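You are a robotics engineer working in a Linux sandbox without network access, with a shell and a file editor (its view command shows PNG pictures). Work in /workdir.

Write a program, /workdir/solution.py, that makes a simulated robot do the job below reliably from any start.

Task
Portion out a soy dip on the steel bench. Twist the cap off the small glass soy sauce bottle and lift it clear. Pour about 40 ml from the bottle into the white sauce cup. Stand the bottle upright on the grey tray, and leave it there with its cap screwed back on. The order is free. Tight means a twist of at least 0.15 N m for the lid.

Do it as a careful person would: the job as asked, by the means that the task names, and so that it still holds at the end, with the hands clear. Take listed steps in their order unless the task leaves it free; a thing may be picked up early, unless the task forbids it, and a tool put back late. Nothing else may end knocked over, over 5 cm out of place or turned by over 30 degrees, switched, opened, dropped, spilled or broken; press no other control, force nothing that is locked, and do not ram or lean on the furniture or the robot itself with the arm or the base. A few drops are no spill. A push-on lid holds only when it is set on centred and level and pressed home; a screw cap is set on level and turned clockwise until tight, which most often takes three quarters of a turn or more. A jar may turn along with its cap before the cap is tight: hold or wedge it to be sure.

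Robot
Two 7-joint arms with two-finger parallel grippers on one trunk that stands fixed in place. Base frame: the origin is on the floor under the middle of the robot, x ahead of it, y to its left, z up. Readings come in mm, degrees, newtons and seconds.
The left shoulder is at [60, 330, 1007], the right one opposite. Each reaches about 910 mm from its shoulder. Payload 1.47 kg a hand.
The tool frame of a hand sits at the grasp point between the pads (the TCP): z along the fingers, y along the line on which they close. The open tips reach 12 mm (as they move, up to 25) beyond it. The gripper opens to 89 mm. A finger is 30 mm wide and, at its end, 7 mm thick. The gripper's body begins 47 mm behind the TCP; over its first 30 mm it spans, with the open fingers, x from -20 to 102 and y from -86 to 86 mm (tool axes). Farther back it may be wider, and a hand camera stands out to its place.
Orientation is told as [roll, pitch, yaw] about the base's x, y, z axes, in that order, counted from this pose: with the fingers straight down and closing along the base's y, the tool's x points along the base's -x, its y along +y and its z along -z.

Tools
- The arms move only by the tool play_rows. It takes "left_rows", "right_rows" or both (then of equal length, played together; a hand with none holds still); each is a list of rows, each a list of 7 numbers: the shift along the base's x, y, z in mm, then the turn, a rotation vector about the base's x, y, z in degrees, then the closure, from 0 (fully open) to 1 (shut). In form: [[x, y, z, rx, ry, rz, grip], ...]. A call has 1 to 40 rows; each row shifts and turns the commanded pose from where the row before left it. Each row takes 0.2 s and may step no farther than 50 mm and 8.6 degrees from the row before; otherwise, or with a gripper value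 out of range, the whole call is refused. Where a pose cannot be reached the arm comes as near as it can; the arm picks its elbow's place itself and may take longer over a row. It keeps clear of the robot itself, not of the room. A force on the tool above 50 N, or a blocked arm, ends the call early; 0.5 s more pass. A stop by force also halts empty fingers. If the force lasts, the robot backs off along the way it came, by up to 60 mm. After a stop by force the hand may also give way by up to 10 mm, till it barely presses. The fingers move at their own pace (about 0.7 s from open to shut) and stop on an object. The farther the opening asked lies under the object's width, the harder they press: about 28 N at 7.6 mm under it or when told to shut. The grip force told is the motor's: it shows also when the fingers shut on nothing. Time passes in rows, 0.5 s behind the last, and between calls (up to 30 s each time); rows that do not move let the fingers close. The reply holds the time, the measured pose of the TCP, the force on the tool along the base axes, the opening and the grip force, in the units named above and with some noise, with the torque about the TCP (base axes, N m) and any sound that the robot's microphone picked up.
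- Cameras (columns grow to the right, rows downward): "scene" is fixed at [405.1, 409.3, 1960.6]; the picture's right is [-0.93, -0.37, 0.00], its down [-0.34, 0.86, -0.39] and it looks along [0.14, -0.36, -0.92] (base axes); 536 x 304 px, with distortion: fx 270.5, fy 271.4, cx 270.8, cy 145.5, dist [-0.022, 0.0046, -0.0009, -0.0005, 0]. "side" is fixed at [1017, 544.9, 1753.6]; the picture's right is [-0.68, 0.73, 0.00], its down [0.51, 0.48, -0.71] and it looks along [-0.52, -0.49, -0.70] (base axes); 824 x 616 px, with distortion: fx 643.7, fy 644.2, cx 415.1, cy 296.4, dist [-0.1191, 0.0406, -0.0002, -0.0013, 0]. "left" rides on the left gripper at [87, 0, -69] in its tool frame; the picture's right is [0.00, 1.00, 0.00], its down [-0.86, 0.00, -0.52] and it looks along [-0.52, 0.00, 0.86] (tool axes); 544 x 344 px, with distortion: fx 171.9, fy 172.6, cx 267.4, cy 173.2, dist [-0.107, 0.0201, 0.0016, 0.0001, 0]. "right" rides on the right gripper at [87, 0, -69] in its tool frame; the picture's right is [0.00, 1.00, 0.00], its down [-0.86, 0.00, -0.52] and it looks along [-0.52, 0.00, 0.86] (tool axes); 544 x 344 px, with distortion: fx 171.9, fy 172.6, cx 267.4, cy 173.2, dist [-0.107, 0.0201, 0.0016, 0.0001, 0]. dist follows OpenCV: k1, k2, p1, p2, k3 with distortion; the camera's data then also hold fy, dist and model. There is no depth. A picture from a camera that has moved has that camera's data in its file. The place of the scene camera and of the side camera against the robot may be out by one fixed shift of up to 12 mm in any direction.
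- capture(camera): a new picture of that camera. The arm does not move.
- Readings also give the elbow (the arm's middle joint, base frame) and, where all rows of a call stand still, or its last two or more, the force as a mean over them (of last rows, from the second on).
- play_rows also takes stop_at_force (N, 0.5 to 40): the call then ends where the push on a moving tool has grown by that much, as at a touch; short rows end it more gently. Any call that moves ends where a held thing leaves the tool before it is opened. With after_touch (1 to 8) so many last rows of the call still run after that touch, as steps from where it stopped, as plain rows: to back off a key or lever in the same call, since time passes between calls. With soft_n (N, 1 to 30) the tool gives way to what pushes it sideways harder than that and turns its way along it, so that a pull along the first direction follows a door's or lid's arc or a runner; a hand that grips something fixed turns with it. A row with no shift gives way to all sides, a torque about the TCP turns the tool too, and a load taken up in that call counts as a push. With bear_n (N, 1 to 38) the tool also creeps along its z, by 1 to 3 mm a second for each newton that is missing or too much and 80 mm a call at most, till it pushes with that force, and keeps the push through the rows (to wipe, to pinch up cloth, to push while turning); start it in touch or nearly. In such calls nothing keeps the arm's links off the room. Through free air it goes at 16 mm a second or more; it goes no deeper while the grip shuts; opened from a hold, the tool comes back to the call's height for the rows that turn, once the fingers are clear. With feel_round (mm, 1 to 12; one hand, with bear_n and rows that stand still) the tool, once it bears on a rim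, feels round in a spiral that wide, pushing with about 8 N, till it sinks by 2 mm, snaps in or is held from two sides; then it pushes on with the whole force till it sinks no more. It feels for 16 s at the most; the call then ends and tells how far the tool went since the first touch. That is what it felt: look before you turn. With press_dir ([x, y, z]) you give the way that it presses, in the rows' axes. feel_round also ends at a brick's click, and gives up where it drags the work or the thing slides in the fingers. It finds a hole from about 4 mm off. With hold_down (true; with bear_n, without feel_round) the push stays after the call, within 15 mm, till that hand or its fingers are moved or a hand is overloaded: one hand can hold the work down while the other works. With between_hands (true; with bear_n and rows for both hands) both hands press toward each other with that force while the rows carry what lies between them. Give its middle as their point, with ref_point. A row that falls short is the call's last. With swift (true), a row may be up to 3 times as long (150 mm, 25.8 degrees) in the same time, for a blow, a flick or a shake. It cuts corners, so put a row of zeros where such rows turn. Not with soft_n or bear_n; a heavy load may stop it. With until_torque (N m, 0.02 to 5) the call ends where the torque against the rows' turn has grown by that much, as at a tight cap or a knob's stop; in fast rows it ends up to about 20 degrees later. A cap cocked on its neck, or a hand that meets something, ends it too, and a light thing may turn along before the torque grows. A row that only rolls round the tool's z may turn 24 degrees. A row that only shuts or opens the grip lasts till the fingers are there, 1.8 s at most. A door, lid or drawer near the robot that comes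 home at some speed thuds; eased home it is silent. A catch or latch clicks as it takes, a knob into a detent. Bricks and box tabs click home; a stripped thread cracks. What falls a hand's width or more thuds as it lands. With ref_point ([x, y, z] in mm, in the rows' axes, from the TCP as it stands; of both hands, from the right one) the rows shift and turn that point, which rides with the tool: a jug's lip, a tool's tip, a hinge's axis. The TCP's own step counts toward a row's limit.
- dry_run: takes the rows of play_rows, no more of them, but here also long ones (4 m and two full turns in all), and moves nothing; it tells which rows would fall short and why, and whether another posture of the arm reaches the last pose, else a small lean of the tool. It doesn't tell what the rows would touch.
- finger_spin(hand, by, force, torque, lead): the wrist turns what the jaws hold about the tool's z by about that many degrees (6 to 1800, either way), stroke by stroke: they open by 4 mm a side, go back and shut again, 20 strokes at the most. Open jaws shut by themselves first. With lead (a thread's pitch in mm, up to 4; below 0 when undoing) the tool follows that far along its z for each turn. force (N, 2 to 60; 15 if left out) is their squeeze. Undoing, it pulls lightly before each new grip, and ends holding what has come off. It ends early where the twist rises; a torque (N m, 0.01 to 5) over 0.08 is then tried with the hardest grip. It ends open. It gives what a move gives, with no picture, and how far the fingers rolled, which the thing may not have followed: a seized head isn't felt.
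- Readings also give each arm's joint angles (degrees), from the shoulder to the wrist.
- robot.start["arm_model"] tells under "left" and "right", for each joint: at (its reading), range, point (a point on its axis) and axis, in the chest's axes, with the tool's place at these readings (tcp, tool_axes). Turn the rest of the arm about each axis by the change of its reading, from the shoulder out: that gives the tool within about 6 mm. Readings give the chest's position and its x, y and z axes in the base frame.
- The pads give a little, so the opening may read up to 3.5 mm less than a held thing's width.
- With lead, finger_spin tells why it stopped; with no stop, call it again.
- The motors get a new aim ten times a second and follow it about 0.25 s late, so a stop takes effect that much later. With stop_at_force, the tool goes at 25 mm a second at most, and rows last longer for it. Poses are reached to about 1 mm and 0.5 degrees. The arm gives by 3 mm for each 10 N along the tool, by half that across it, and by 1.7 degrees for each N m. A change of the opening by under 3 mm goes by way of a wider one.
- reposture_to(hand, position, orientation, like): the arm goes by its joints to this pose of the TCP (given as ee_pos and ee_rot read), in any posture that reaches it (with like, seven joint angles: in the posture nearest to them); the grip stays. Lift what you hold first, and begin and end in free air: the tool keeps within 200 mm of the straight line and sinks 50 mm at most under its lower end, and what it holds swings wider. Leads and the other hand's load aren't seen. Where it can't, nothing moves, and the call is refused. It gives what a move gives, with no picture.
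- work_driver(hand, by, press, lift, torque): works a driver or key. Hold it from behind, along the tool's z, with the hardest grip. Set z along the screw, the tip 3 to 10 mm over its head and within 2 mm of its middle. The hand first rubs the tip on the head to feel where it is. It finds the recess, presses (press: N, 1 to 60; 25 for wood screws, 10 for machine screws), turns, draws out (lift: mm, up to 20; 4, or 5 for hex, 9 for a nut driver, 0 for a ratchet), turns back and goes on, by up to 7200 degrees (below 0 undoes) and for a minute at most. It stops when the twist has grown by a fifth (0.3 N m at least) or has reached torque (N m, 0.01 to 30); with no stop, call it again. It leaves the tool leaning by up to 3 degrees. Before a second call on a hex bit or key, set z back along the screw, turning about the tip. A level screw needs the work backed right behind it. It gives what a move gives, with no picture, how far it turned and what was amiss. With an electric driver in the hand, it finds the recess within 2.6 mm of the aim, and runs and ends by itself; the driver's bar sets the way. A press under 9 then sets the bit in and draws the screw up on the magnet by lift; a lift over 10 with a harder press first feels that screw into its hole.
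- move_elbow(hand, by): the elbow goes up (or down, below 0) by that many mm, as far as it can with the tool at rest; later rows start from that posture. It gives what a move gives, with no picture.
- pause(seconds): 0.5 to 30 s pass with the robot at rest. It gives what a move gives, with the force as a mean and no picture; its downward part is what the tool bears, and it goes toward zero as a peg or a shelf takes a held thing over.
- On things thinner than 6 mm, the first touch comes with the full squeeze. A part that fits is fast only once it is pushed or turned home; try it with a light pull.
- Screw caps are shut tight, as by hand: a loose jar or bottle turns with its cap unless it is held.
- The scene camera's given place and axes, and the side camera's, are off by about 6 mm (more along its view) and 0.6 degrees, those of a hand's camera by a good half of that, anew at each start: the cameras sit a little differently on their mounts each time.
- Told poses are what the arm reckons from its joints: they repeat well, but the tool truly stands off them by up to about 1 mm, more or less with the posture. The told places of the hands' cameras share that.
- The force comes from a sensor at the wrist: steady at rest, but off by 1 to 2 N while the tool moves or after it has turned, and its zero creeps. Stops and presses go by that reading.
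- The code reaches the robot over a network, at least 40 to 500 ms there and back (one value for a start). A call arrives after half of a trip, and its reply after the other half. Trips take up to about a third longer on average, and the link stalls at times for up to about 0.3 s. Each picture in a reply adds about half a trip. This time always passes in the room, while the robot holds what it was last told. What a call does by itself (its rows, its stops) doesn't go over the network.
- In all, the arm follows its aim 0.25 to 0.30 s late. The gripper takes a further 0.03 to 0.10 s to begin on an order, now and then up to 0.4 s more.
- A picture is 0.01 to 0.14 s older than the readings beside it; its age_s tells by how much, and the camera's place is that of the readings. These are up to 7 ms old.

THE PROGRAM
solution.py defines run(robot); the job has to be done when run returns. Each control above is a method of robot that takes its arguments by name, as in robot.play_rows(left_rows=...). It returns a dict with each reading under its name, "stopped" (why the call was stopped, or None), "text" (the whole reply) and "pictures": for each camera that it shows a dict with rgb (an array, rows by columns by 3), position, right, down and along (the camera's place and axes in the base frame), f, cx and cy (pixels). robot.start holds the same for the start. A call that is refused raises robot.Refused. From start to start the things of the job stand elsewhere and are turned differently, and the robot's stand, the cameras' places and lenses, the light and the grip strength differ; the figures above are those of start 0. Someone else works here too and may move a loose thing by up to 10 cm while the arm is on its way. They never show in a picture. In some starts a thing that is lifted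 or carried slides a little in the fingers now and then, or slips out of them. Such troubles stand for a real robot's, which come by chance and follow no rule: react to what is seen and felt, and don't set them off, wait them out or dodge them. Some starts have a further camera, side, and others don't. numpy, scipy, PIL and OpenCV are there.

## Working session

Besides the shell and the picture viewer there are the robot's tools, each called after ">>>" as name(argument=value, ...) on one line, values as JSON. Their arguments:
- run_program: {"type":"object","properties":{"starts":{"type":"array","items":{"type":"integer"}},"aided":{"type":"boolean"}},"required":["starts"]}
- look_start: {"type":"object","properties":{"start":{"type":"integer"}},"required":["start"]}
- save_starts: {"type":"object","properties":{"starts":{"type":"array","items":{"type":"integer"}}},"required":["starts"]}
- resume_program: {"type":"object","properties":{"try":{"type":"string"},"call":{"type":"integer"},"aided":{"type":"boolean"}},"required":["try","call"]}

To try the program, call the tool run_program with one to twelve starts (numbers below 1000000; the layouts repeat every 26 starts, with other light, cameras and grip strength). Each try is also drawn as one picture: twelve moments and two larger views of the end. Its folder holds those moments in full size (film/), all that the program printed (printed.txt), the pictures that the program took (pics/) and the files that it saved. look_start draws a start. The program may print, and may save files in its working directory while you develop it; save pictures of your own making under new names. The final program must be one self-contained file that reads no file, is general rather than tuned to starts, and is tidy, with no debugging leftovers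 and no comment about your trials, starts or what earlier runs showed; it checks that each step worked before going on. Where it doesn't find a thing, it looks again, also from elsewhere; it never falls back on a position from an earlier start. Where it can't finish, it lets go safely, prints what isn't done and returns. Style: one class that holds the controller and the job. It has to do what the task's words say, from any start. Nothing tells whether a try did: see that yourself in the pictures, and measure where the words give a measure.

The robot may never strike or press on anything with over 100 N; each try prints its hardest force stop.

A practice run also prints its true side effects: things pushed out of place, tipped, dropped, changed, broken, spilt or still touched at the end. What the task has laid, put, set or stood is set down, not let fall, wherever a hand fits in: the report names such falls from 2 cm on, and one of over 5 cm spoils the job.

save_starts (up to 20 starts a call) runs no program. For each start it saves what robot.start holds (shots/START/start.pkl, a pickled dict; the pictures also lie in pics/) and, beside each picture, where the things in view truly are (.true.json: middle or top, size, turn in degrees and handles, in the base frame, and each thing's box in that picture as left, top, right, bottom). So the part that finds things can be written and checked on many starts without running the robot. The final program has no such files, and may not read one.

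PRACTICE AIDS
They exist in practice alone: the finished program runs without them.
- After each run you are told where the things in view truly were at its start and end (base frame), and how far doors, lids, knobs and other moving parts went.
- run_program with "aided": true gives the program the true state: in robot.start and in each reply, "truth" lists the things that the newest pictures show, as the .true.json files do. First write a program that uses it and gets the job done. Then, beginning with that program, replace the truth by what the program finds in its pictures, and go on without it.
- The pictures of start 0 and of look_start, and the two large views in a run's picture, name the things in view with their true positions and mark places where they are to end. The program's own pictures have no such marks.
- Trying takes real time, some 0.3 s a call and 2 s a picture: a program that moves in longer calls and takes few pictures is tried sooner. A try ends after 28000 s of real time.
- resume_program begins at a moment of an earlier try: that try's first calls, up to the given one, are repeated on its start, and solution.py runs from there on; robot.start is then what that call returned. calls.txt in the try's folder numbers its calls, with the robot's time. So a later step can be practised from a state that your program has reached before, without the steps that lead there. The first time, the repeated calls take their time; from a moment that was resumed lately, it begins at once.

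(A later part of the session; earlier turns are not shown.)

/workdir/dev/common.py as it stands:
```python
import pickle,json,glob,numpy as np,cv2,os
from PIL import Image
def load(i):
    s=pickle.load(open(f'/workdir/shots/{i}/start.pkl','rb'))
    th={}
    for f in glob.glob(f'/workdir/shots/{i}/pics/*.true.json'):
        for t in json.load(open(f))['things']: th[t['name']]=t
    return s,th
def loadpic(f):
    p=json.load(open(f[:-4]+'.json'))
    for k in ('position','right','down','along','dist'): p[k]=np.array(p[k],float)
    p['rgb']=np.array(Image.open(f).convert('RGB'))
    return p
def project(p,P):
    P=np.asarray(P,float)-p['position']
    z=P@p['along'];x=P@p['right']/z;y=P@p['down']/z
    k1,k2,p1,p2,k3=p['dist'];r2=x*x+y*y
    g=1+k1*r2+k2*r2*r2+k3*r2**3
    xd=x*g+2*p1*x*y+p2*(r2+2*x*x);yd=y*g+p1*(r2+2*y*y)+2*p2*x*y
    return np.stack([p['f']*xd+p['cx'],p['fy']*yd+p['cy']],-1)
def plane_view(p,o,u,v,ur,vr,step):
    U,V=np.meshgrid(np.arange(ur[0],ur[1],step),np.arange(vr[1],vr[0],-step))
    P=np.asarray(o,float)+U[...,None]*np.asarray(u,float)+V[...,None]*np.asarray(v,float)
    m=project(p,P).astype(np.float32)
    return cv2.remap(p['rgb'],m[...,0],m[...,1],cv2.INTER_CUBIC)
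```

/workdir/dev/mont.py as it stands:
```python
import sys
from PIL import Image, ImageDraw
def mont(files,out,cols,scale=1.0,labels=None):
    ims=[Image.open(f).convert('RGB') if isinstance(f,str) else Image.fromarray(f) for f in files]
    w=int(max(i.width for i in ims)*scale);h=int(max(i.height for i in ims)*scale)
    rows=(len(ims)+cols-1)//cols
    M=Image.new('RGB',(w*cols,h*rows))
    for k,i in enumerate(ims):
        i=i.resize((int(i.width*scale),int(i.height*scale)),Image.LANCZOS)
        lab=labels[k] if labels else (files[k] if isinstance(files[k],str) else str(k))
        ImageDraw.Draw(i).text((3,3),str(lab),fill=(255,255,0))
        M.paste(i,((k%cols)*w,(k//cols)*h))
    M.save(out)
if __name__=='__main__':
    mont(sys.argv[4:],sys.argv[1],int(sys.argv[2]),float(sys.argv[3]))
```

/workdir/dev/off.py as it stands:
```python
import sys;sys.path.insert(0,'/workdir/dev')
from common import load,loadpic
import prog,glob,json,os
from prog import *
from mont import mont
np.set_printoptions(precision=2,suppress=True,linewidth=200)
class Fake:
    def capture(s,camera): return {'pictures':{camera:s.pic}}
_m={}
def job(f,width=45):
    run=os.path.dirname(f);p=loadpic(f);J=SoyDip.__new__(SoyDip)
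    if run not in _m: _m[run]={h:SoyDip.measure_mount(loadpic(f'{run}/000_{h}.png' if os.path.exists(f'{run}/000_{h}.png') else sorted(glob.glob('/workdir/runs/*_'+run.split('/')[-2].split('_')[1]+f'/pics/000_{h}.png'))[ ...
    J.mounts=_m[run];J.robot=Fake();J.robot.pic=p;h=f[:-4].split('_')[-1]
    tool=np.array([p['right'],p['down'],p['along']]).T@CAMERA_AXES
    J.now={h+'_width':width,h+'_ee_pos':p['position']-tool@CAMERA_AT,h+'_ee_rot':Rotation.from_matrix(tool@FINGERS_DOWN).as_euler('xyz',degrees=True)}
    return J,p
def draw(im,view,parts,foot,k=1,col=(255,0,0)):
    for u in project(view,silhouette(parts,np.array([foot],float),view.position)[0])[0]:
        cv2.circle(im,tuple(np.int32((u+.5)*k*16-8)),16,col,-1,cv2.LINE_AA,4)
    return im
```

>>> run_program(starts=[52,53,54,55,56,57,58,59,60,61,62,63])

```text
start 52: the program ran to its end; ended at 211 s after 153 calls; force stops 0; side effects: none; picture: runs/023_start52/film.png
truly, at the start (base frame, mm): soy sauce bottle middle [577.0, 53.0, 1031.0], turned 80.0 degrees; sauce cup middle [633.0, -220.0, 964.0], turned -4.0 degrees; service tray middle [676.0, 302.0, 950.0], turned -90.0 degrees; lid middle [577.0, 53.0, 1117.0], turned 80.0 degrees
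truly, at the end (base frame, mm): soy sauce bottle middle [609.0, 297.0, 1035.0], turned 70.0 degrees; sauce cup middle [633.0, -220.0, 964.0], turned -4.0 degrees; service tray middle [676.0, 302.0, 950.0], turned -90.0 degrees; lid middle [609.0, 297.0, 1121.0], turned 125.0 degrees; dish lid middle [875.0, 270.0, 987.0], turned -92.0 degrees; firm tofu block middle [875.0, 270.0, 957.0], turned -92.0 degrees; long dish middle [875.0, 270.0, 958.0], turned -92.0 degrees
Done: about 36 ml poured; the bottle stands capped on the tray.

start 53: the program ran to its end; ended at 173 s after 154 calls; force stops 0; side effects: none; picture: runs/023_start53/film.png
truly, at the start (base frame, mm): soy sauce bottle middle [558.0, -10.0, 1031.0], turned -144.0 degrees; sauce cup middle [637.0, -120.0, 964.0], turned 153.0 degrees; service tray middle [575.0, 475.0, 950.0], turned -92.0 degrees; lid middle [558.0, -10.0, 1117.0], turned -144.0 degrees
truly, at the end (base frame, mm): soy sauce bottle middle [542.0, 356.0, 1035.0], turned -150.0 degrees; sauce cup middle [637.0, -120.0, 964.0], turned 153.0 degrees; service tray middle [575.0, 475.0, 950.0], turned -92.0 degrees; lid middle [542.0, 356.0, 1121.0], turned -96.0 degrees; dish lid middle [825.0, 270.0, 987.0], turned -92.0 degrees; firm tofu block middle [825.0, 270.0, 957.0], turned -92.0 degrees; long dish middle [825.0, 270.0, 958.0], turned -92.0 degrees
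Done: about 38 ml poured; the bottle stands capped on the tray.

start 54: the program ran to its end; ended at 182 s after 163 calls; force stops 0; side effects: none; picture: runs/023_start54/film.png
truly, at the start (base frame, mm): soy sauce bottle middle [795.0, -56.0, 1031.0], turned 20.0 degrees; sauce cup middle [667.0, -235.0, 964.0], turned -104.0 degrees; service tray middle [673.0, 431.0, 950.0], turned 90.0 degrees
truly, at the end (base frame, mm): soy sauce bottle middle [610.0, 308.0, 1035.0], turned 31.0 degrees; sauce cup middle [667.0, -235.0, 964.0], turned -104.0 degrees; service tray middle [673.0, 431.0, 950.0], turned 90.0 degrees; lid middle [610.0, 308.0, 1121.0], turned 87.0 degrees; dish lid middle [875.0, 270.0, 987.0], turned -92.0 degrees; firm tofu block middle [875.0, 270.0, 957.0], turned -92.0 degrees; long dish middle [875.0, 270.0, 958.0], turned -92.0 degrees
truly, parts that move: ultraviolet cabinet start key slides from 0 (shut) to 3 (open) mm: -0 at the start, -0 to -0 on the way, -0 at the end
Done: about 40 ml poured; the bottle stands capped on the tray.

start 55: the program ran to its end; ended at 163 s after 147 calls; force stops 0; side effects: none; picture: runs/023_start55/film.png
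truly, at the start (base frame, mm): soy sauce bottle middle [736.0, 25.0, 1031.0], turned 137.0 degrees; sauce cup middle [767.0, -148.0, 964.0], turned -8.0 degrees; service tray middle [676.0, 302.0, 950.0], turned -90.0 degrees
truly, at the end (base frame, mm): soy sauce bottle middle [609.0, 298.0, 1035.0], turned 143.0 degrees; sauce cup middle [767.0, -148.0, 964.0], turned -8.0 degrees; service tray middle [676.0, 302.0, 950.0], turned -90.0 degrees; lid middle [609.0, 298.0, 1121.0], turned -162.0 degrees; dish lid middle [875.0, 270.0, 987.0], turned -92.0 degrees; firm tofu block middle [875.0, 270.0, 957.0], turned -92.0 degrees; long dish middle [875.0, 270.0, 958.0], turned -92.0 degrees
Done: about 41 ml poured; the bottle stands capped on the tray.

start 56: the program ran to its end; ended at 202 s after 147 calls; force stops 0; side effects: none; picture: runs/023_start56/film.png
truly, at the start (base frame, mm): soy sauce bottle middle [652.0, 14.0, 1031.0], turned -158.0 degrees; sauce cup middle [700.0, -140.0, 964.0], turned 83.0 degrees; service tray middle [676.0, 252.0, 950.0], turned -90.0 degrees; lid middle [652.0, 14.0, 1117.0], turned -158.0 degrees
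truly, at the end (base frame, mm): soy sauce bottle middle [611.0, 285.0, 1035.0], turned -157.0 degrees; sauce cup middle [700.0, -140.0, 964.0], turned 83.0 degrees; service tray middle [676.0, 252.0, 950.0], turned -90.0 degrees; lid middle [611.0, 285.0, 1121.0], turned -108.0 degrees; dish lid middle [875.0, 220.0, 987.0], turned -92.0 degrees; firm tofu block middle [875.0, 220.0, 957.0], turned -92.0 degrees; long dish middle [875.0, 220.0, 958.0], turned -92.0 degrees
Done: about 38 ml poured; the bottle stands capped on the tray.

start 57: the program ran to its end; ended at 196 s after 163 calls; force stops 0; side effects: none; picture: runs/023_start57/film.png
truly, at the start (base frame, mm): soy sauce bottle middle [807.0, 118.0, 1031.0], turned -70.0 degrees; sauce cup middle [686.0, -153.0, 964.0], turned -171.0 degrees; service tray middle [676.0, 352.0, 950.0], turned -90.0 degrees; lid middle [807.0, 118.0, 1117.0], turned -70.0 degrees
truly, at the end (base frame, mm): soy sauce bottle middle [611.0, 311.0, 1035.0], turned -66.0 degrees; sauce cup middle [686.0, -153.0, 964.0], turned -171.0 degrees; service tray middle [676.0, 352.0, 950.0], turned -90.0 degrees; lid middle [611.0, 311.0, 1121.0], turned -5.0 degrees; dish lid middle [875.0, 320.0, 987.0], turned -92.0 degrees; firm tofu block middle [875.0, 320.0, 957.0], turned -92.0 degrees; long dish middle [875.0, 320.0, 958.0], turned -92.0 degrees
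truly, parts that move: ultraviolet cabinet door turns from 0 (shut) to 110 (open) degrees: 0 at the start, 0 to 0 on the way, 0 at the end; kitchen scale tare button slides from 0 (shut) to 2 (open) mm: -0 at the start, -0 to -0 on the way, -0 at the end; food dial turns from -100 (shut) to 100 (open) degrees: -60 at the start, -60 to -60 on the way, -60 at the end
Done: about 41 ml poured; the bottle stands capped on the tray.

start 58: the program ran to its end; ended at 208 s after 155 calls; force stops 0; side effects: none; picture: runs/023_start58/film.png
truly, at the start (base frame, mm): soy sauce bottle middle [612.0, -172.0, 1031.0], turned 39.0 degrees; sauce cup middle [698.0, -288.0, 964.0], turned 82.0 degrees; service tray middle [676.0, 302.0, 950.0], turned -90.0 degrees; lid middle [612.0, -172.0, 1117.0], turned 39.0 degrees
truly, at the end (base frame, mm): soy sauce bottle middle [609.0, 301.0, 1035.0], turned 51.0 degrees; sauce cup middle [698.0, -288.0, 964.0], turned 82.0 degrees; service tray middle [676.0, 302.0, 950.0], turned -90.0 degrees; lid middle [609.0, 301.0, 1121.0], turned 99.0 degrees; dish lid middle [875.0, 270.0, 987.0], turned -92.0 degrees; firm tofu block middle [875.0, 270.0, 957.0], turned -92.0 degrees; long dish middle [875.0, 270.0, 958.0], turned -92.0 degrees
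Done: about 42 ml poured; the bottle stands capped on the tray.

start 59: the program ran to its end; ended at 185 s after 154 calls; force stops 0; side effects: none; picture: runs/023_start59/film.png
truly, at the start (base frame, mm): soy sauce bottle middle [786.0, -91.0, 1031.0], turned 122.0 degrees; sauce cup middle [575.0, -252.0, 964.0], turned -172.0 degrees; service tray middle [676.0, 252.0, 950.0], turned -90.0 degrees
truly, at the end (base frame, mm): soy sauce bottle middle [613.0, 285.0, 1035.0], turned 142.0 degrees; sauce cup middle [575.0, -252.0, 964.0], turned -172.0 degrees; service tray middle [676.0, 252.0, 950.0], turned -90.0 degrees; lid middle [613.0, 285.0, 1121.0], turned -163.0 degrees; dish lid middle [875.0, 220.0, 987.0], turned -92.0 degrees; firm tofu block middle [875.0, 220.0, 957.0], turned -92.0 degrees; long dish middle [875.0, 220.0, 958.0], turned -92.0 degrees
truly, parts that move: kitchen scale tare button slides from 0 (shut) to 2 (open) mm: -0 at the start, -0 to -0 on the way, -0 at the end
Done: about 39 ml poured; the bottle stands capped on the tray.

start 60: the program ran to its end; ended at 209 s after 153 calls; force stops 0; side effects: none; picture: runs/023_start60/film.png
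truly, at the start (base frame, mm): soy sauce bottle middle [727.0, -14.0, 1031.0], turned 63.0 degrees; sauce cup middle [647.0, -168.0, 964.0], turned 180.0 degrees; service tray middle [638.0, 305.0, 950.0], turned -88.0 degrees
truly, at the end (base frame, mm): soy sauce bottle middle [609.0, 300.0, 1035.0], turned 68.0 degrees; sauce cup middle [647.0, -168.0, 964.0], turned 180.0 degrees; service tray middle [638.0, 305.0, 950.0], turned -88.0 degrees; lid middle [609.0, 300.0, 1121.0], turned 123.0 degrees; dish lid middle [875.0, 220.0, 987.0], turned -92.0 degrees; firm tofu block middle [875.0, 220.0, 957.0], turned -92.0 degrees; long dish middle [875.0, 220.0, 958.0], turned -92.0 degrees
truly, parts that move: kitchen scale tare button slides from 0 (shut) to 2 (open) mm: -0 at the start, -0 to -0 on the way, -0 at the end
Done: about 41 ml poured; the bottle stands capped on the tray.

start 61: the program ran to its end; ended at 172 s after 155 calls; force stops 0; side effects: none; picture: runs/023_start61/film.png
truly, at the start (base frame, mm): soy sauce bottle middle [797.0, -4.0, 1031.0], turned -11.0 degrees; sauce cup middle [672.0, -296.0, 964.0], turned -121.0 degrees; service tray middle [653.0, 246.0, 950.0], turned 94.0 degrees
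truly, at the end (base frame, mm): soy sauce bottle middle [602.0, 254.0, 1035.0], turned -8.0 degrees; sauce cup middle [672.0, -296.0, 964.0], turned -121.0 degrees; service tray middle [653.0, 246.0, 950.0], turned 94.0 degrees; lid middle [602.0, 254.0, 1121.0], turned 52.0 degrees; dish lid middle [875.0, 270.0, 987.0], turned -92.0 degrees; firm tofu block middle [875.0, 270.0, 957.0], turned -92.0 degrees; long dish middle [875.0, 270.0, 958.0], turned -92.0 degrees
truly, parts that move: ultraviolet cabinet start key slides from 0 (shut) to 3 (open) mm: -0 at the start, -0 to -0 on the way, -0 at the end
Done: about 39 ml poured; the bottle stands capped on the tray.

start 62: the program ran to its end; ended at 188 s after 155 calls; force stops 0; side effects: none; picture: runs/023_start62/film.png
truly, at the start (base frame, mm): soy sauce bottle middle [571.0, 27.0, 1031.0], turned -20.0 degrees; sauce cup middle [647.0, -313.0, 964.0], turned 82.0 degrees; service tray middle [676.0, 302.0, 950.0], turned -90.0 degrees; lid middle [571.0, 27.0, 1117.0], turned -20.0 degrees
truly, at the end (base frame, mm): soy sauce bottle middle [609.0, 302.0, 1035.0], turned -36.0 degrees; sauce cup middle [647.0, -313.0, 964.0], turned 82.0 degrees; service tray middle [676.0, 302.0, 950.0], turned -90.0 degrees; lid middle [609.0, 302.0, 1121.0], turned 21.0 degrees; dish lid middle [875.0, 270.0, 987.0], turned -92.0 degrees; firm tofu block middle [875.0, 270.0, 957.0], turned -92.0 degrees; long dish middle [875.0, 270.0, 958.0], turned -92.0 degrees
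Done: about 39 ml poured; the bottle stands capped on the tray.

start 63: the program ran to its end; ended at 241 s after 183 calls; force stops 0; side effects: none; picture: runs/023_start63/film.png
truly, at the start (base frame, mm): soy sauce bottle middle [770.0, -114.0, 1031.0], turned -101.0 degrees; sauce cup middle [641.0, -192.0, 964.0], turned -7.0 degrees; service tray middle [676.0, 252.0, 950.0], turned -90.0 degrees
truly, at the end (base frame, mm): soy sauce bottle middle [615.0, 286.0, 1035.0], turned -97.0 degrees; sauce cup middle [641.0, -192.0, 964.0], turned -7.0 degrees; service tray middle [676.0, 252.0, 950.0], turned -90.0 degrees; lid middle [615.0, 286.0, 1121.0], turned -34.0 degrees; dish lid middle [875.0, 220.0, 987.0], turned -92.0 degrees; firm tofu block middle [875.0, 220.0, 957.0], turned -92.0 degrees; long dish middle [875.0, 220.0, 958.0], turned -92.0 degrees
truly, parts that move: ultraviolet cabinet start key slides from 0 (shut) to 3 (open) mm: -0 at the start, -0 to -0 on the way, -0 at the end; kitchen scale tare button slides from 0 (shut) to 2 (open) mm: -0 at the start, -0 to -0 on the way, -0 at the end
Trouble: the bottle slipped.
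Done: about 39 ml poured; the bottle stands capped on the tray.
```

```bash
cd /workdir && cat dev/pool2.py && python3 dev/pool2.py runs/023* ; cat dev/pool3.py; ls runs/023_start63; cat runs/023_start63/calls.txt | head -100
```

```text
from pool import *
ims=[]
for d in sys.argv[1:]:
    d=os.path.abspath(d);n=int(d.split('start')[-1]);F=[]
    for f in sorted(glob.glob(d+'/pics/*_right.png')):
        j=json.load(open(f[:-4]+'.json'))
        if 0.4<abs(j['right'][2])<0.68: F.append(f)
    f=F[-1];J,p=job(f);v=J.view('right');P,X=v.hand
    c=J.sight(CUP,np.r_[(P+80*X[:,1])[:2],940],0.3);ml=pool(f,c);print(n,'%.0f'%ml,end='; ')
    u=project(v,np.array([c+30*UP]))[0];im=cv2.resize(cv2.getRectSubPix(np.ascontiguousarray(p['rgb']),(130,130),(float(u[0]),float(u[1]))),(195,195))
    cv2.putText(im,'%d: %.0f ml'%(n,ml),(4,16),0,.55,(255,0,0),2);ims.append(im)
while len(ims)%6: ims.append(ims[0]*0)
cv2.imwrite('/workdir/v/pools.png',np.vstack([np.hstack(ims[i:i+6]) for i in range(0,len(ims),6)])[...,::-1])
52 37; 53 38; 54 50; 55 38; 56 37; 57 48; 58 47; 59 41; 60 44; 61 40; 62 43; 63 39; from pool import *
ims=[]
for d in sys.argv[1:]:
    d=os.path.abspath(d);F=[f for f in sorted(glob.glob(d+'/pics/*_right.png')) if 0.4<abs(json.load(open(f[:-4]+'.json'))['right'][2])<0.68]
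    f=F[-1];J,p=job(f);v=J.view('right');P,X=v.hand
    c=J.sight(CUP,np.r_[(P+80*X[:,1])[:2],940],0.3);c,_=climb(lambda at:rate_round(v,CUP,at,True),c,[2,2,0],9)
    c1=job(F[0])[0].sight(CUP,c,0.3);print(c,c1,pool(f,c1))
    u=np.round(project(v,np.array([c+30*UP]))[0]).astype(int)-55;im=cv2.resize(np.ascontiguousarray(p['rgb'][u[1]:u[1]+110,u[0]:u[0]+120]),None,fx=4,fy=4,interpolation=cv2.INTER_CUBIC)
    a=np.linspace(0,6.283,24,endpoint=False);rad=np.stack([np.cos(a),np.sin(a),0*a],-1)
    for r,z,col in[(41,47.5,(255,255,0))]+[(np.interp(m,PV,PR),np.interp(m,PV,PZ),k) for m,k in((30,(255,0,0)),(40,(0,255,0)))]:
        for q in project(v,c+r*rad+z*UP): cv2.circle(im,tuple(np.int32(((q-u+.5)*4-.5)*16)),20,col,-1,cv2.LINE_AA,4)
    ims.append(im)
cv2.imwrite('/workdir/v/pools3.png',np.hstack(ims)[...,::-1])
calls.txt
film
film.png
pics
printed.txt
solution.py
1 1.9 s reposture_to
2 4.9 s reposture_to
3 5.1 s capture
4 5.5 s capture
5 9.0 s play_rows
6 9.2 s capture
7 12.2 s play_rows
8 15.9 s play_rows
9 16.2 s capture
10 18.6 s play_rows
11 18.8 s capture
12 21.1 s play_rows
13 21.3 s capture
14 23.4 s play_rows
15 26.2 s play_rows
16 27.9 s play_rows
17 28.1 s capture
18 30.1 s play_rows
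19 32.0 s play_rows
20 33.9 s play_rows
21 34.2 s capture
22 34.6 s capture
23 36.5 s play_rows
24 36.7 s capture
25 40.5 s play_rows
26 41.5 s play_rows
27 42.7 s play_rows
28 43.0 s capture
29 44.6 s play_rows
30 46.4 s play_rows
31 47.8 s play_rows
32 49.8 s play_rows
33 51.4 s play_rows
34 51.6 s capture
35 53.4 s play_rows
36 53.7 s capture
37 55.5 s play_rows
38 56.8 s play_rows
39 58.4 s play_rows
40 62.4 s play_rows
41 64.9 s play_rows
42 66.2 s play_rows
43 67.2 s play_rows
44 67.5 s capture
45 68.6 s play_rows
46 70.5 s play_rows
47 72.6 s play_rows
48 73.7 s play_rows
49 74.7 s play_rows
50 75.7 s play_rows
51 77.2 s play_rows
52 78.9 s play_rows
53 80.1 s play_rows
54 81.7 s play_rows
55 81.9 s capture
56 83.7 s play_rows
57 83.9 s capture
58 85.5 s play_rows
59 85.8 s capture
60 87.7 s play_rows
61 89.6 s play_rows
62 90.8 s play_rows
63 91.1 s capture
64 92.9 s play_rows
65 95.0 s play_rows
66 96.6 s play_rows
67 96.9 s capture
68 99.2 s play_rows
69 101.0 s play_rows
70 103.0 s play_rows
71 105.1 s play_rows
72 105.3 s capture
73 105.8 s capture
74 107.1 s play_rows
75 109.1 s play_rows
76 110.1 s play_rows
77 111.2 s play_rows
78 112.2 s play_rows
79 113.2 s play_rows
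80 114.2 s play_rows
81 115.2 s play_rows
82 116.2 s play_rows
83 117.2 s play_rows
84 118.3 s play_rows
85 119.3 s play_rows
86 120.3 s play_rows
87 121.4 s play_rows
88 121.7 s capture
89 122.1 s capture
90 124.2 s play_rows
91 125.8 s play_rows
92 126.9 s play_rows
93 127.9 s play_rows
94 128.9 s play_rows
95 130.3 s play_rows
96 131.3 s play_rows
97 132.4 s play_rows
98 133.4 s play_rows
99 134.6 s play_rows
100 135.6 s play_rows
```

View /workdir/runs/023_start63/film.png

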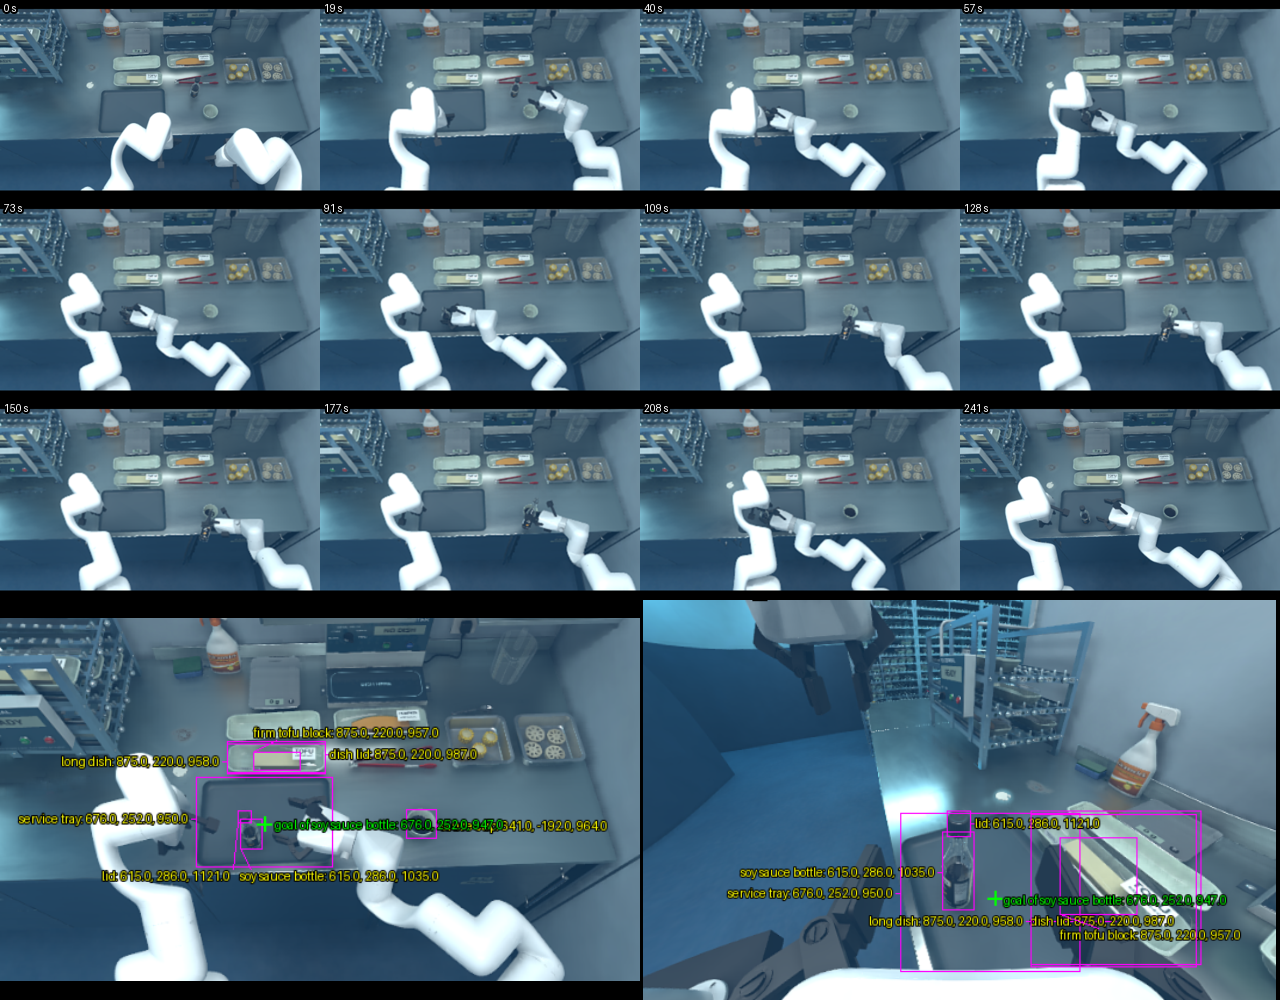

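View /workdir/v/pools.png

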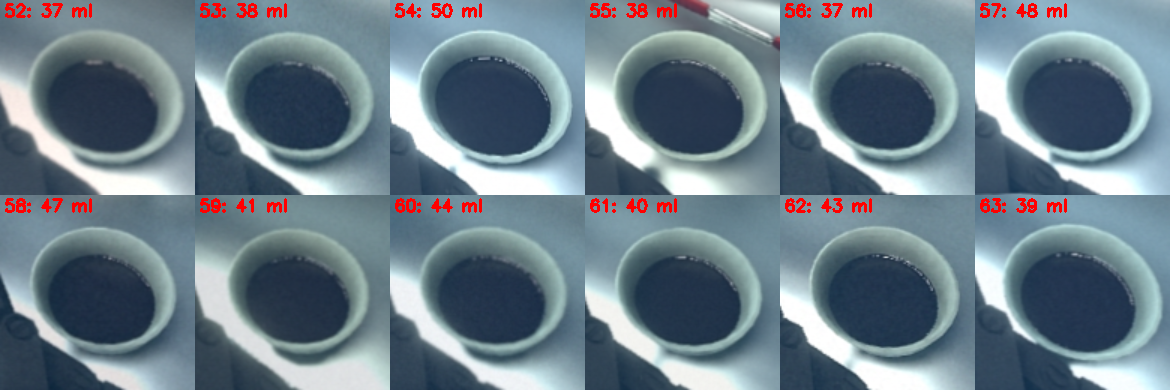

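```bash
cd /workdir && cat dev/pool.py && python3 dev/pool3.py runs/023_start54 runs/023_start57 runs/023_start58
```

```text
from off import *
from ringset import captures,thing
from scipy.optimize import least_squares
import re
PZ=[3.6,10.3,14.3,18.8,22.2,25.9,29.9,33.8,46];PR=[23.6,28,30.7,33,34.3,35,35.6,36,37.5];PV=[0,14,24.9,39.2,51.3,65.3,80.9,96.6,148]
def pool(f,c0):
    J,p=job(f);v=J.view('right');cam=v.position-c0
    im=cv2.GaussianBlur(np.float32(p['rgb']),(0,0),.6)
    a=np.linspace(0,2*np.pi,120,endpoint=False);rad=np.stack([np.cos(a),np.sin(a),0*a],-1)
    c,_=climb(lambda at:rate_round(v,CUP,at,True),c0,[2,2,0],9);cam=v.position-c
    z=np.arange(5,40,.1);r=np.interp(z,PZ,PR);pts=rad[:,None]*r[:,None]+z[:,None]*UP
    s=sample(im[...,1],project(v,c+pts));far=rad@cam/np.hypot(*cam[:2])<0.1
    d=s[:,16:]-s[:,:-16];i=d.argmax(1)+8;zz=z[i][far&(s[:,20:110].max(1)<170)]
    return np.interp(np.median(zz),PZ,PV)
if __name__=='__main__':
  for d in sys.argv[1:]:
    d=os.path.abspath(d);C=captures(d);o=d.split('/')[-1];T=open(d+'/log.txt').read()
    H=[]
    for f,cam,nx,l in C:
        if '< see_hold' not in nx: continue
        c,t=thing(l,'soy');J,p=job(f);P,X=J.pose('right');e=np.array(re.findall(r'\[([^]]*)\]',nx)[-1].split(),float)
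        rel=(c-P-PAD_DEPTH*X[:,2])@(X@from_side(0,e[2]).T);H.append((rel[0],91.3-rel[2],t-min((0,35,64),key=lambda x:abs(x-t)),e[0]-rel[0],e[1]-91.3+rel[2]))
    H=np.array(H)
    if len(H): o+=' h %.0f..%.0f lean %d err a%.0f h%.0f'%(H[:,1].min(),H[:,1].max(),abs(H[:,2]).max(),abs(H[:,3]).max(),abs(H[:,4]).max())
    G=re.findall(r'< gauge.*\[ *(\S+) +(\S+?) *\]',T);o+=' g '+' '.join('%s:%.0f'%(a.rstrip('.'),float(b)) for a,b in G[-5:])
    P=[(f,l) for f,cam,nx,l in C if cam=='right' and 25<thing(l,'soy')[1]<45]
    if '< pour' in T: o+=' POOL %.0f'%pool(P[-1][0],thing(P[-1][1],'sau')[0]-[0,0,24])
    print(o)
[ 667.77 -235.03  940.  ] [ 667.96 -234.83  940.  ] 49.5205882352939
[ 686.13 -152.61  940.  ] [ 686.63 -152.23  940.  ] 47.385294117646865
[ 700.48 -288.62  940.  ] [ 700.83 -288.87  940.  ] 47.385294117646865
```

View /workdir/v/pools3.png

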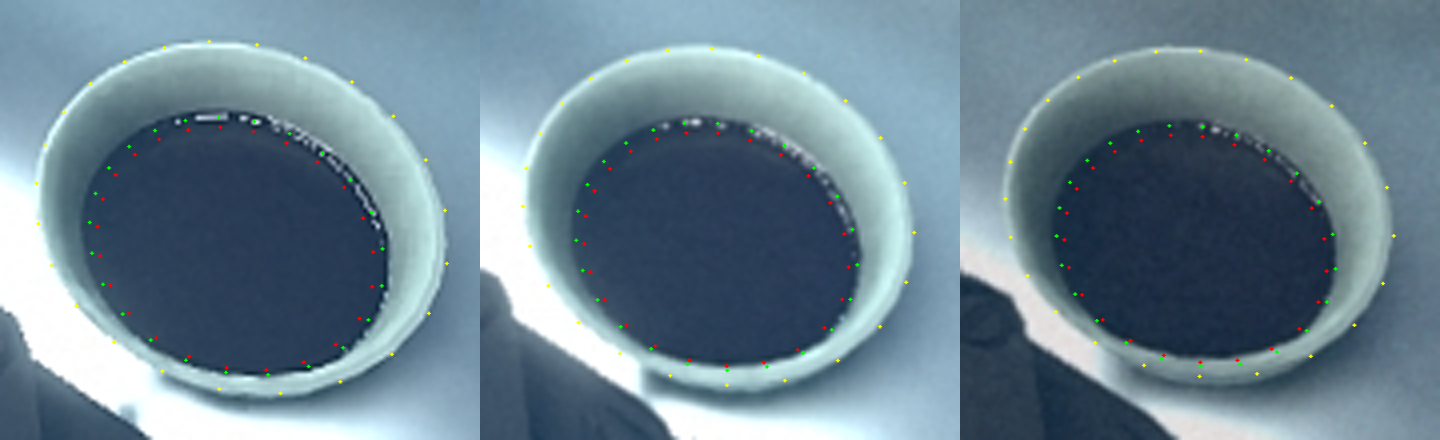

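```bash
cd /workdir; awk '{printf "%s:%s:%s ", $1,$2,substr($4,1,4)}' runs/023_start54/calls.txt; echo; ls runs/023_start54/pics | grep png | tr '\n' ' '; cat dev/wrap.py; cat dev/off.py; cat dev/cal4.py
```

```text
1:2.2:repo 2:5.0:repo 3:5.1:capt 4:5.2:capt 5:7.6:play 6:7.7:capt 7:9.6:play 8:12.7:play 9:12.8:capt 10:14.3:play 11:14.4:capt 12:15.6:play 13:15.7:capt 14:17.4:play 15:19.2:play 16:20.7:play 17:20.8:capt 18:22.6:play 19:24.3:play 20:25.9:play 21:26.0:capt 22:26.1:capt 23:27.8:play 24:27.9:capt 25:31.3:play 26:32.1:play 27:33.2:play 28:33.3:capt 29:34.7:play 30:36.3:play 31:37.5:play 32:39.4:play 33:40.8:play 34:40.9:capt 35:42.5:play 36:42.5:capt 37:44.1:play 38:45.3:play 39:46.8:play 40:50.6:play 41:52.8:play 42:54.0:play 43:54.9:play 44:55.0:capt 45:55.9:play 46:57.5:play 47:58.9:play 48:59.0:capt 49:61.2:play 50:63.2:play 51:65.0:play 52:66.9:play 53:66.9:capt 54:67.2:capt 55:68.2:play 56:70.0:play 57:70.9:play 58:71.7:play 59:72.5:play 60:73.4:play 61:74.2:play 62:75.0:play 63:75.9:play 64:76.7:play 65:77.6:play 66:78.4:play 67:79.2:play 68:80.1:play 69:80.1:capt 70:80.4:capt 71:82.3:play 72:83.8:play 73:84.6:play 74:85.4:play 75:86.2:play 76:87.3:play 77:88.1:play 78:89.0:play 79:89.8:play 80:90.8:play 81:91.7:play 82:92.5:play 83:93.3:play 84:94.4:play 85:95.2:play 86:96.0:play 87:96.9:play 88:97.7:play 89:98.5:play 90:99.4:play 91:100.2:play 92:101.0:play 93:101.9:play 94:102.7:play 95:103.5:play 96:104.4:play 97:105.2:play 98:106.0:play 99:106.8:play 100:107.7:play 101:108.5:play 102:109.4:play 103:110.2:play 104:111.0:play 105:111.8:play 106:112.7:play 107:113.5:play 108:114.4:play 109:115.2:play 110:116.0:play 111:116.8:play 112:117.7:play 113:118.5:play 114:119.9:play 115:122.3:play 116:123.1:play 117:124.0:play 118:124.8:play 119:125.6:play 120:126.5:play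 121:127.3:play 122:127.4:capt 123:129.8:play 124:131.6:play 125:133.4:play 126:136.1:play 127:136.2:capt 128:136.3:capt 129:138.8:play 130:138.8:capt 131:142.4:play 132:143.2:play 133:144.3:play 134:144.4:capt 135:145.4:play 136:147.0:play 137:148.6:play 138:149.4:play 139:149.5:capt 140:150.7:play 141:154.8:play 142:155.8:play 143:157.0:play 144:158.6:play 145:158.7:capt 146:160.2:play 147:160.3:capt 148:161.9:play 149:163.1:play 150:166.8:play 151:169.0:play 152:169.8:play 153:170.7:play 154:171.5:play 155:172.3:play 156:173.4:play 157:174.6:play 158:176.2:play 159:177.5:play 160:178.9:play 161:179.0:capt 162:180.9:play 163:182.1:play 
000_left.png 000_right.png 000_scene.png 000_side.png 003_left.png 005_right.png 007_right.png 011_right.png 013_right.png 015_right.png 020_right.png 025_left.png 026_right.png 028_right.png 033_right.png 040_left.png 042_left.png 052_left.png 057_right.png 064_right.png 065_right.png 082_right.png 083_right.png 143_right.png 149_left.png 150_right.png 153_right.png 157_right.png 163_left.png 170_left.png 172_left.png 188_right.png 

# ---- dev wrapper
import time as _t, traceback as _tb
np.set_printoptions(precision=1,suppress=True,linewidth=200)
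class Spy:
    def __init__(s,r):
        s.r=r;s.start=r.start;s.Refused=r.Refused;s.th={};s.log=open('log.txt','w');s.n=0;s.note(r.start);s.last=r.start
    def note(s,r):
        for t in r.get('truth') or []:
            if isinstance(t,dict): s.th[t['name']]=t
    def w(s,*a): print(*a,file=s.log,flush=True)
    def tr(s):
        return ' '.join(f"{n[:3]}{t['centre']}y{t['yaw']:.0f}t{t['tilt']}" for n,t in s.th.items() if n in('soy sauce bottle','lid','sauce cup')).replace('.0','')
    def __getattr__(s,name):
        f=getattr(s.r,name)
        def g(**k):
            r=f(**k);s.note(r);s.n+=1
            if name=='capture': s.w(f'#{s.n} cap',k['camera']);return r
            s.last=r;h=k.get('hand') or ('left' if 'left_rows' in k else 'right')
            ex=[l.replace('stopped in row','STOP').replace('the force on the tool changed by as much as was asked','FORCE').split('; the commanded')[0][:150] for l in r['text'].split('\n') if not l.startswith(('left_','right_','chest','time_s','right joints','left joints'))]
            o={a:b for a,b in k.items() if not isinstance(b,list)}
            s.w(f'#{s.n}',r['time_s'],h[0],name[:4],len(k.get(h+'_rows',[])),o or '',r[h+'_ee_pos'],'q',np.int32(r[h+'_joint angles']),'F',r.get(h+'_mean force',r[h+'_ft_force']),'Tz',r[h+'_wrist_torque'][2],'w',r['left_width'],r['right_width'],r[h+'_finger_force'],s.tr(),ex or '')
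            return r
        return g
_climb=climb
def climb(*a,**k):
    b,r=_climb(*a,**k);SPY.w('      climb',b,'%.2f'%r);return b,r
def run(robot):
    global SPY
    SPY=Spy(robot)
    def wrap(n):
        f=getattr(SoyDip,n)
        def g(s,*a,**k):
            t=_t.process_time()
            r=f(s,*a,**k)
            SPY.w('  <',n,r,'cpu %.1f'%(_t.process_time()-t),{'see_hold':np.array([s.grip_ahead or 0,s.grip_height or 0,s.grip_pitch or 0]),'gauge':np.array([s.tilt,s.poured]),'find_tray':(s.tray,s.spot),'take_cap':s.cap_seat}.get(n,''));return r
        setattr(SoyDip,n,g)
    for n in 'scan sight find_tray see_hold take_bottle stand_bottle steady_bottle take_cap lift_cap set_cap_on screw_down uncap recap gauge aim_at_cup pour withdraw clear_right put_down put_cap_down search'.split():
        if hasattr(SoyDip,n): wrap(n)
    if 'inject' in globals(): inject(SPY)
    try: SoyDip(SPY).run()
    except Exception: print(_tb.format_exc()[-600:])
import sys;sys.path.insert(0,'/workdir/dev')
from common import load,loadpic
import prog,glob,json,os
from prog import *
from mont import mont
np.set_printoptions(precision=2,suppress=True,linewidth=200)
class Fake:
    def capture(s,camera): return {'pictures':{camera:s.pic}}
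_m={}
def job(f,width=45):
    run=os.path.dirname(f);p=loadpic(f);J=SoyDip.__new__(SoyDip)
    if run not in _m: _m[run]={h:SoyDip.measure_mount(loadpic(f'{run}/000_{h}.png' if os.path.exists(f'{run}/000_{h}.png') else sorted(glob.glob('/workdir/runs/*_'+run.split('/')[-2].split('_')[1]+f'/pics/000_{h}.png'))[0])) for h in('left','right')}
    J.mounts=_m[run];J.robot=Fake();J.robot.pic=p;h=f[:-4].split('_')[-1]
    tool=np.array([p['right'],p['down'],p['along']]).T@CAMERA_AXES
    J.now={h+'_width':width,h+'_ee_pos':p['position']-tool@CAMERA_AT,h+'_ee_rot':Rotation.from_matrix(tool@FINGERS_DOWN).as_euler('xyz',degrees=True)}
    return J,p
def draw(im,view,parts,foot,k=1,col=(255,0,0)):
    for u in project(view,silhouette(parts,np.array([foot],float),view.position)[0])[0]:
        cv2.circle(im,tuple(np.int32((u+.5)*k*16-8)),16,col,-1,cv2.LINE_AA,4)
    return im
from off import *
from scipy.optimize import least_squares
def go(f,c0,r0,z0,sign=1):
    J,p=job(f);v=J.view('right');cam=v.position-c0
    im=cv2.GaussianBlur(np.float32(p['rgb']),(0,0),.6)
    g=grid(np.arange(-50,50,.3),np.arange(-50,50,.3),[48])[:,:,0]
    pic=np.uint8(sample(im,project(v,c0+g))).copy()
    a=np.linspace(0,2*np.pi,90,endpoint=False);rad=np.stack([np.cos(a),np.sin(a),0*a],-1)
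    L=np.log(im+5);green=L[...,1]-L[...,2]
    def edges(cen,r,span,img,sg):
        rr=np.arange(r-span,r+span,.1);pts=cen+rad[:,None]*rr[:,None]
        px=project(v,c0+pts+48*UP);s=sample(img,px);ok=sample(v.clear,px).min(1)>.5
        d=sg*(s[:,8:]-s[:,:-8]);i=d.argmax(1)+4
        return pts[np.arange(len(a)),i][:,:2],ok
    def fit(P,x0): return least_squares(lambda x:np.linalg.norm(P-x[:2],axis=1)-x[2],x0,loss='cauchy',f_scale=.4).x
    P,ok=edges(np.zeros(3),41,4,green,-1);R=fit(P[ok],[0,0,41])
    for q in P[ok]: cv2.circle(pic,(int((q[1]+50)/.3),int((q[0]+50)/.3)),1,(255,0,0),-1)
    k=(cam[2]-48)/(cam[2]-z0);cen=np.r_[R[:2],0]+(1-k)*cam*[1,1,0]
    Q,ok=edges(cen,r0*k,3,green if sign>0 else -im[...,1],1);ok&=np.linalg.norm(Q-R[:2],axis=1)<35.8
    for q in Q[ok]: cv2.circle(pic,(int((q[1]+50)/.3),int((q[0]+50)/.3)),1,(255,255,0),-1)
    def res(x):
        k=(cam[2]-48)/(cam[2]-x[1]);return np.linalg.norm(Q[ok]-R[:2]-(1-k)*cam[:2],axis=1)-x[0]*k
    x=least_squares(res,[r0,z0],loss='cauchy',f_scale=.3).x
    print(f[-30:],'cam',cam,'rim',R,'pool',x,ok.sum());return pic
c0=np.array([667.,-235,940]);out=[]
for f in sorted(glob.glob('/workdir/runs/015_start2/pics/*_right.png'))[1:]: out.append(go(f,c0,35.5,33))
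fs=sorted(glob.glob('/workdir/runs/013_start2/pics/*_right.png'))[:9]
for f,r,z in zip(fs,[23,28,31,33,34,35,35.5,36,36],[3,9,13,17,21,25,29,33,33]): out.append(go(f,c0,r,z,z-4))
for s,n,c in((1,77,(637,-120)),(2,79,(667,-235)),(4,80,(700,-140))): out.append(go(f'/workdir/runs/010_start{s}/pics/0{n}_right.png',np.r_[c,940.],33,19))
out=[out[i] for i in (0,1,2,3,5,6,13,15)]
cv2.imwrite('/workdir/v/cal2.png',np.vstack([np.hstack(out[i:i+4]) for i in (0,4)])[...,::-1])
```

```bash
cd /workdir && cat > dev/weigh.py <<'E'
import numpy as np
def run(robot):
    F=[];T=[]
    for _ in range(80):
        r=robot.play_rows(right_rows=[[0,0,0,0,0,0,1]],stop_at_force=20)
        F.append(r.get("right_mean force",r["right_ft_force"]));T.append(r["right_wrist_torque"])
    F=np.array(F);T=np.array(T)
    print('F',F.mean(0).round(4),'sd',F.std(0).round(3),'blocks',F[:,2].reshape(-1,10).mean(1).round(3))
    print('T',T.mean(0).round(4),'sd',T.std(0).round(4),F[:8,2],T[:3].tolist())
    print(r['text'])
E
cp dev/weigh.py solution.py
```

```text
(no output)
```

>>> resume_program(try="023_start54", call=52)

```text
start 54: the program ran to its end; ended at 134 s after 80 calls; force stops 0; side effects: soy is still touched; soy/cap is still touched; picture: runs/024_start54/film.png
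truly, at the start (base frame, mm): soy sauce bottle middle [795.0, -56.0, 1031.0], turned 20.0 degrees; sauce cup middle [667.0, -235.0, 964.0], turned -104.0 degrees; service tray middle [673.0, 431.0, 950.0], turned 90.0 degrees
truly, at the end (base frame, mm): soy sauce bottle middle [602.0, -208.0, 1098.0], turned 22.0 degrees; sauce cup middle [667.0, -235.0, 964.0], turned -104.0 degrees; service tray middle [673.0, 431.0, 950.0], turned 90.0 degrees; lid middle [570.0, 424.0, 1181.0], turned -2.0 degrees; corn cob piece middle [874.0, -307.0, 957.0], turned -90.0 degrees; tongs middle [880.0, -85.0, 955.0], turned -87.0 degrees; corn cob piece middle [888.0, -358.0, 957.0], turned -53.0 degrees; corn pan middle [910.0, -355.0, 965.0], turned -90.0 degrees; corn cob piece middle [944.0, -328.0, 957.0], turned -16.0 degrees; dish lid middle [875.0, 270.0, 987.0], turned -92.0 degrees; corn cob piece middle [930.0, -402.0, 957.0], turned 21.0 degrees; firm tofu block middle [875.0, 270.0, 957.0], turned -92.0 degrees; long dish middle [875.0, 270.0, 958.0], turned -92.0 degrees; dish lid middle [1000.0, -60.0, 987.0], turned -89.0 degrees; pumpkin slice middle [998.0, -60.0, 956.0], turned -89.0 degrees
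truly, parts that move: ultraviolet cabinet start key slides from 0 (shut) to 3 (open) mm: -0 at the start, -0 to -0 on the way, -0 at the end
F [-1.0000e-04  2.4000e-03 -2.3807e+00] sd [0.028 0.03  0.031] blocks [-2.392 -2.377 -2.39  -2.353 -2.378 -2.385 -2.391 -2.38 ]
T [-0.014  -0.0171  0.002 ] sd [0.0144 0.009  0.0215] [-2.45 -2.36 -2.4  -2.43 -2.39 -2.38 -2.38 -2.38] [[-0.01, -0.02, 0.01], [-0.02, -0.01, 0.02], [0.01, -0.03, 0.0]]
time_s: 133.7
left_ee_pos: [569.4, 424.2, 1199.0]
left_ee_rot: [-0.2, -0.1, -17.0]
left_ft_force: [0.2, 0.1, -0.1]
left_mean force: [0.03, -0.1, -0.03]
left_wrist_torque: [-0.01, 0.03, 0.0]
left_width: 27.6
left_finger_force: 28.0
left_joint angles: [24.3, 24.5, -56.9, 54.7, 22.0, 109.9, 140.6]
left_elbow: [213.1, 309.0, 1262.2]
right_ee_pos: [593.4, -209.4, 1088.7]
right_ee_rot: [-69.1, 53.6, 166.9]
right_ft_force: [0.0, -0.1, -2.3]
right_mean force: [0.0, -0.01, -2.42]
right_wrist_torque: [-0.02, -0.01, 0.01]
right_width: 44.8
right_finger_force: 28.5
right_joint angles: [9.2, -3.6, -16.3, 126.7, 91.3, 63.6, -86.7]
right_elbow: [94.1, -339.0, 1303.0]
right joints allow a turn about the tool's z of: [260.0, -80.0]
chest position: [-0.1, 0.0, 1007.0]
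chest axes: [[1.0, 0.0, 0.0], [0.0, 1.0, 0.0], [0.0, 0.0, 1.0]]
```

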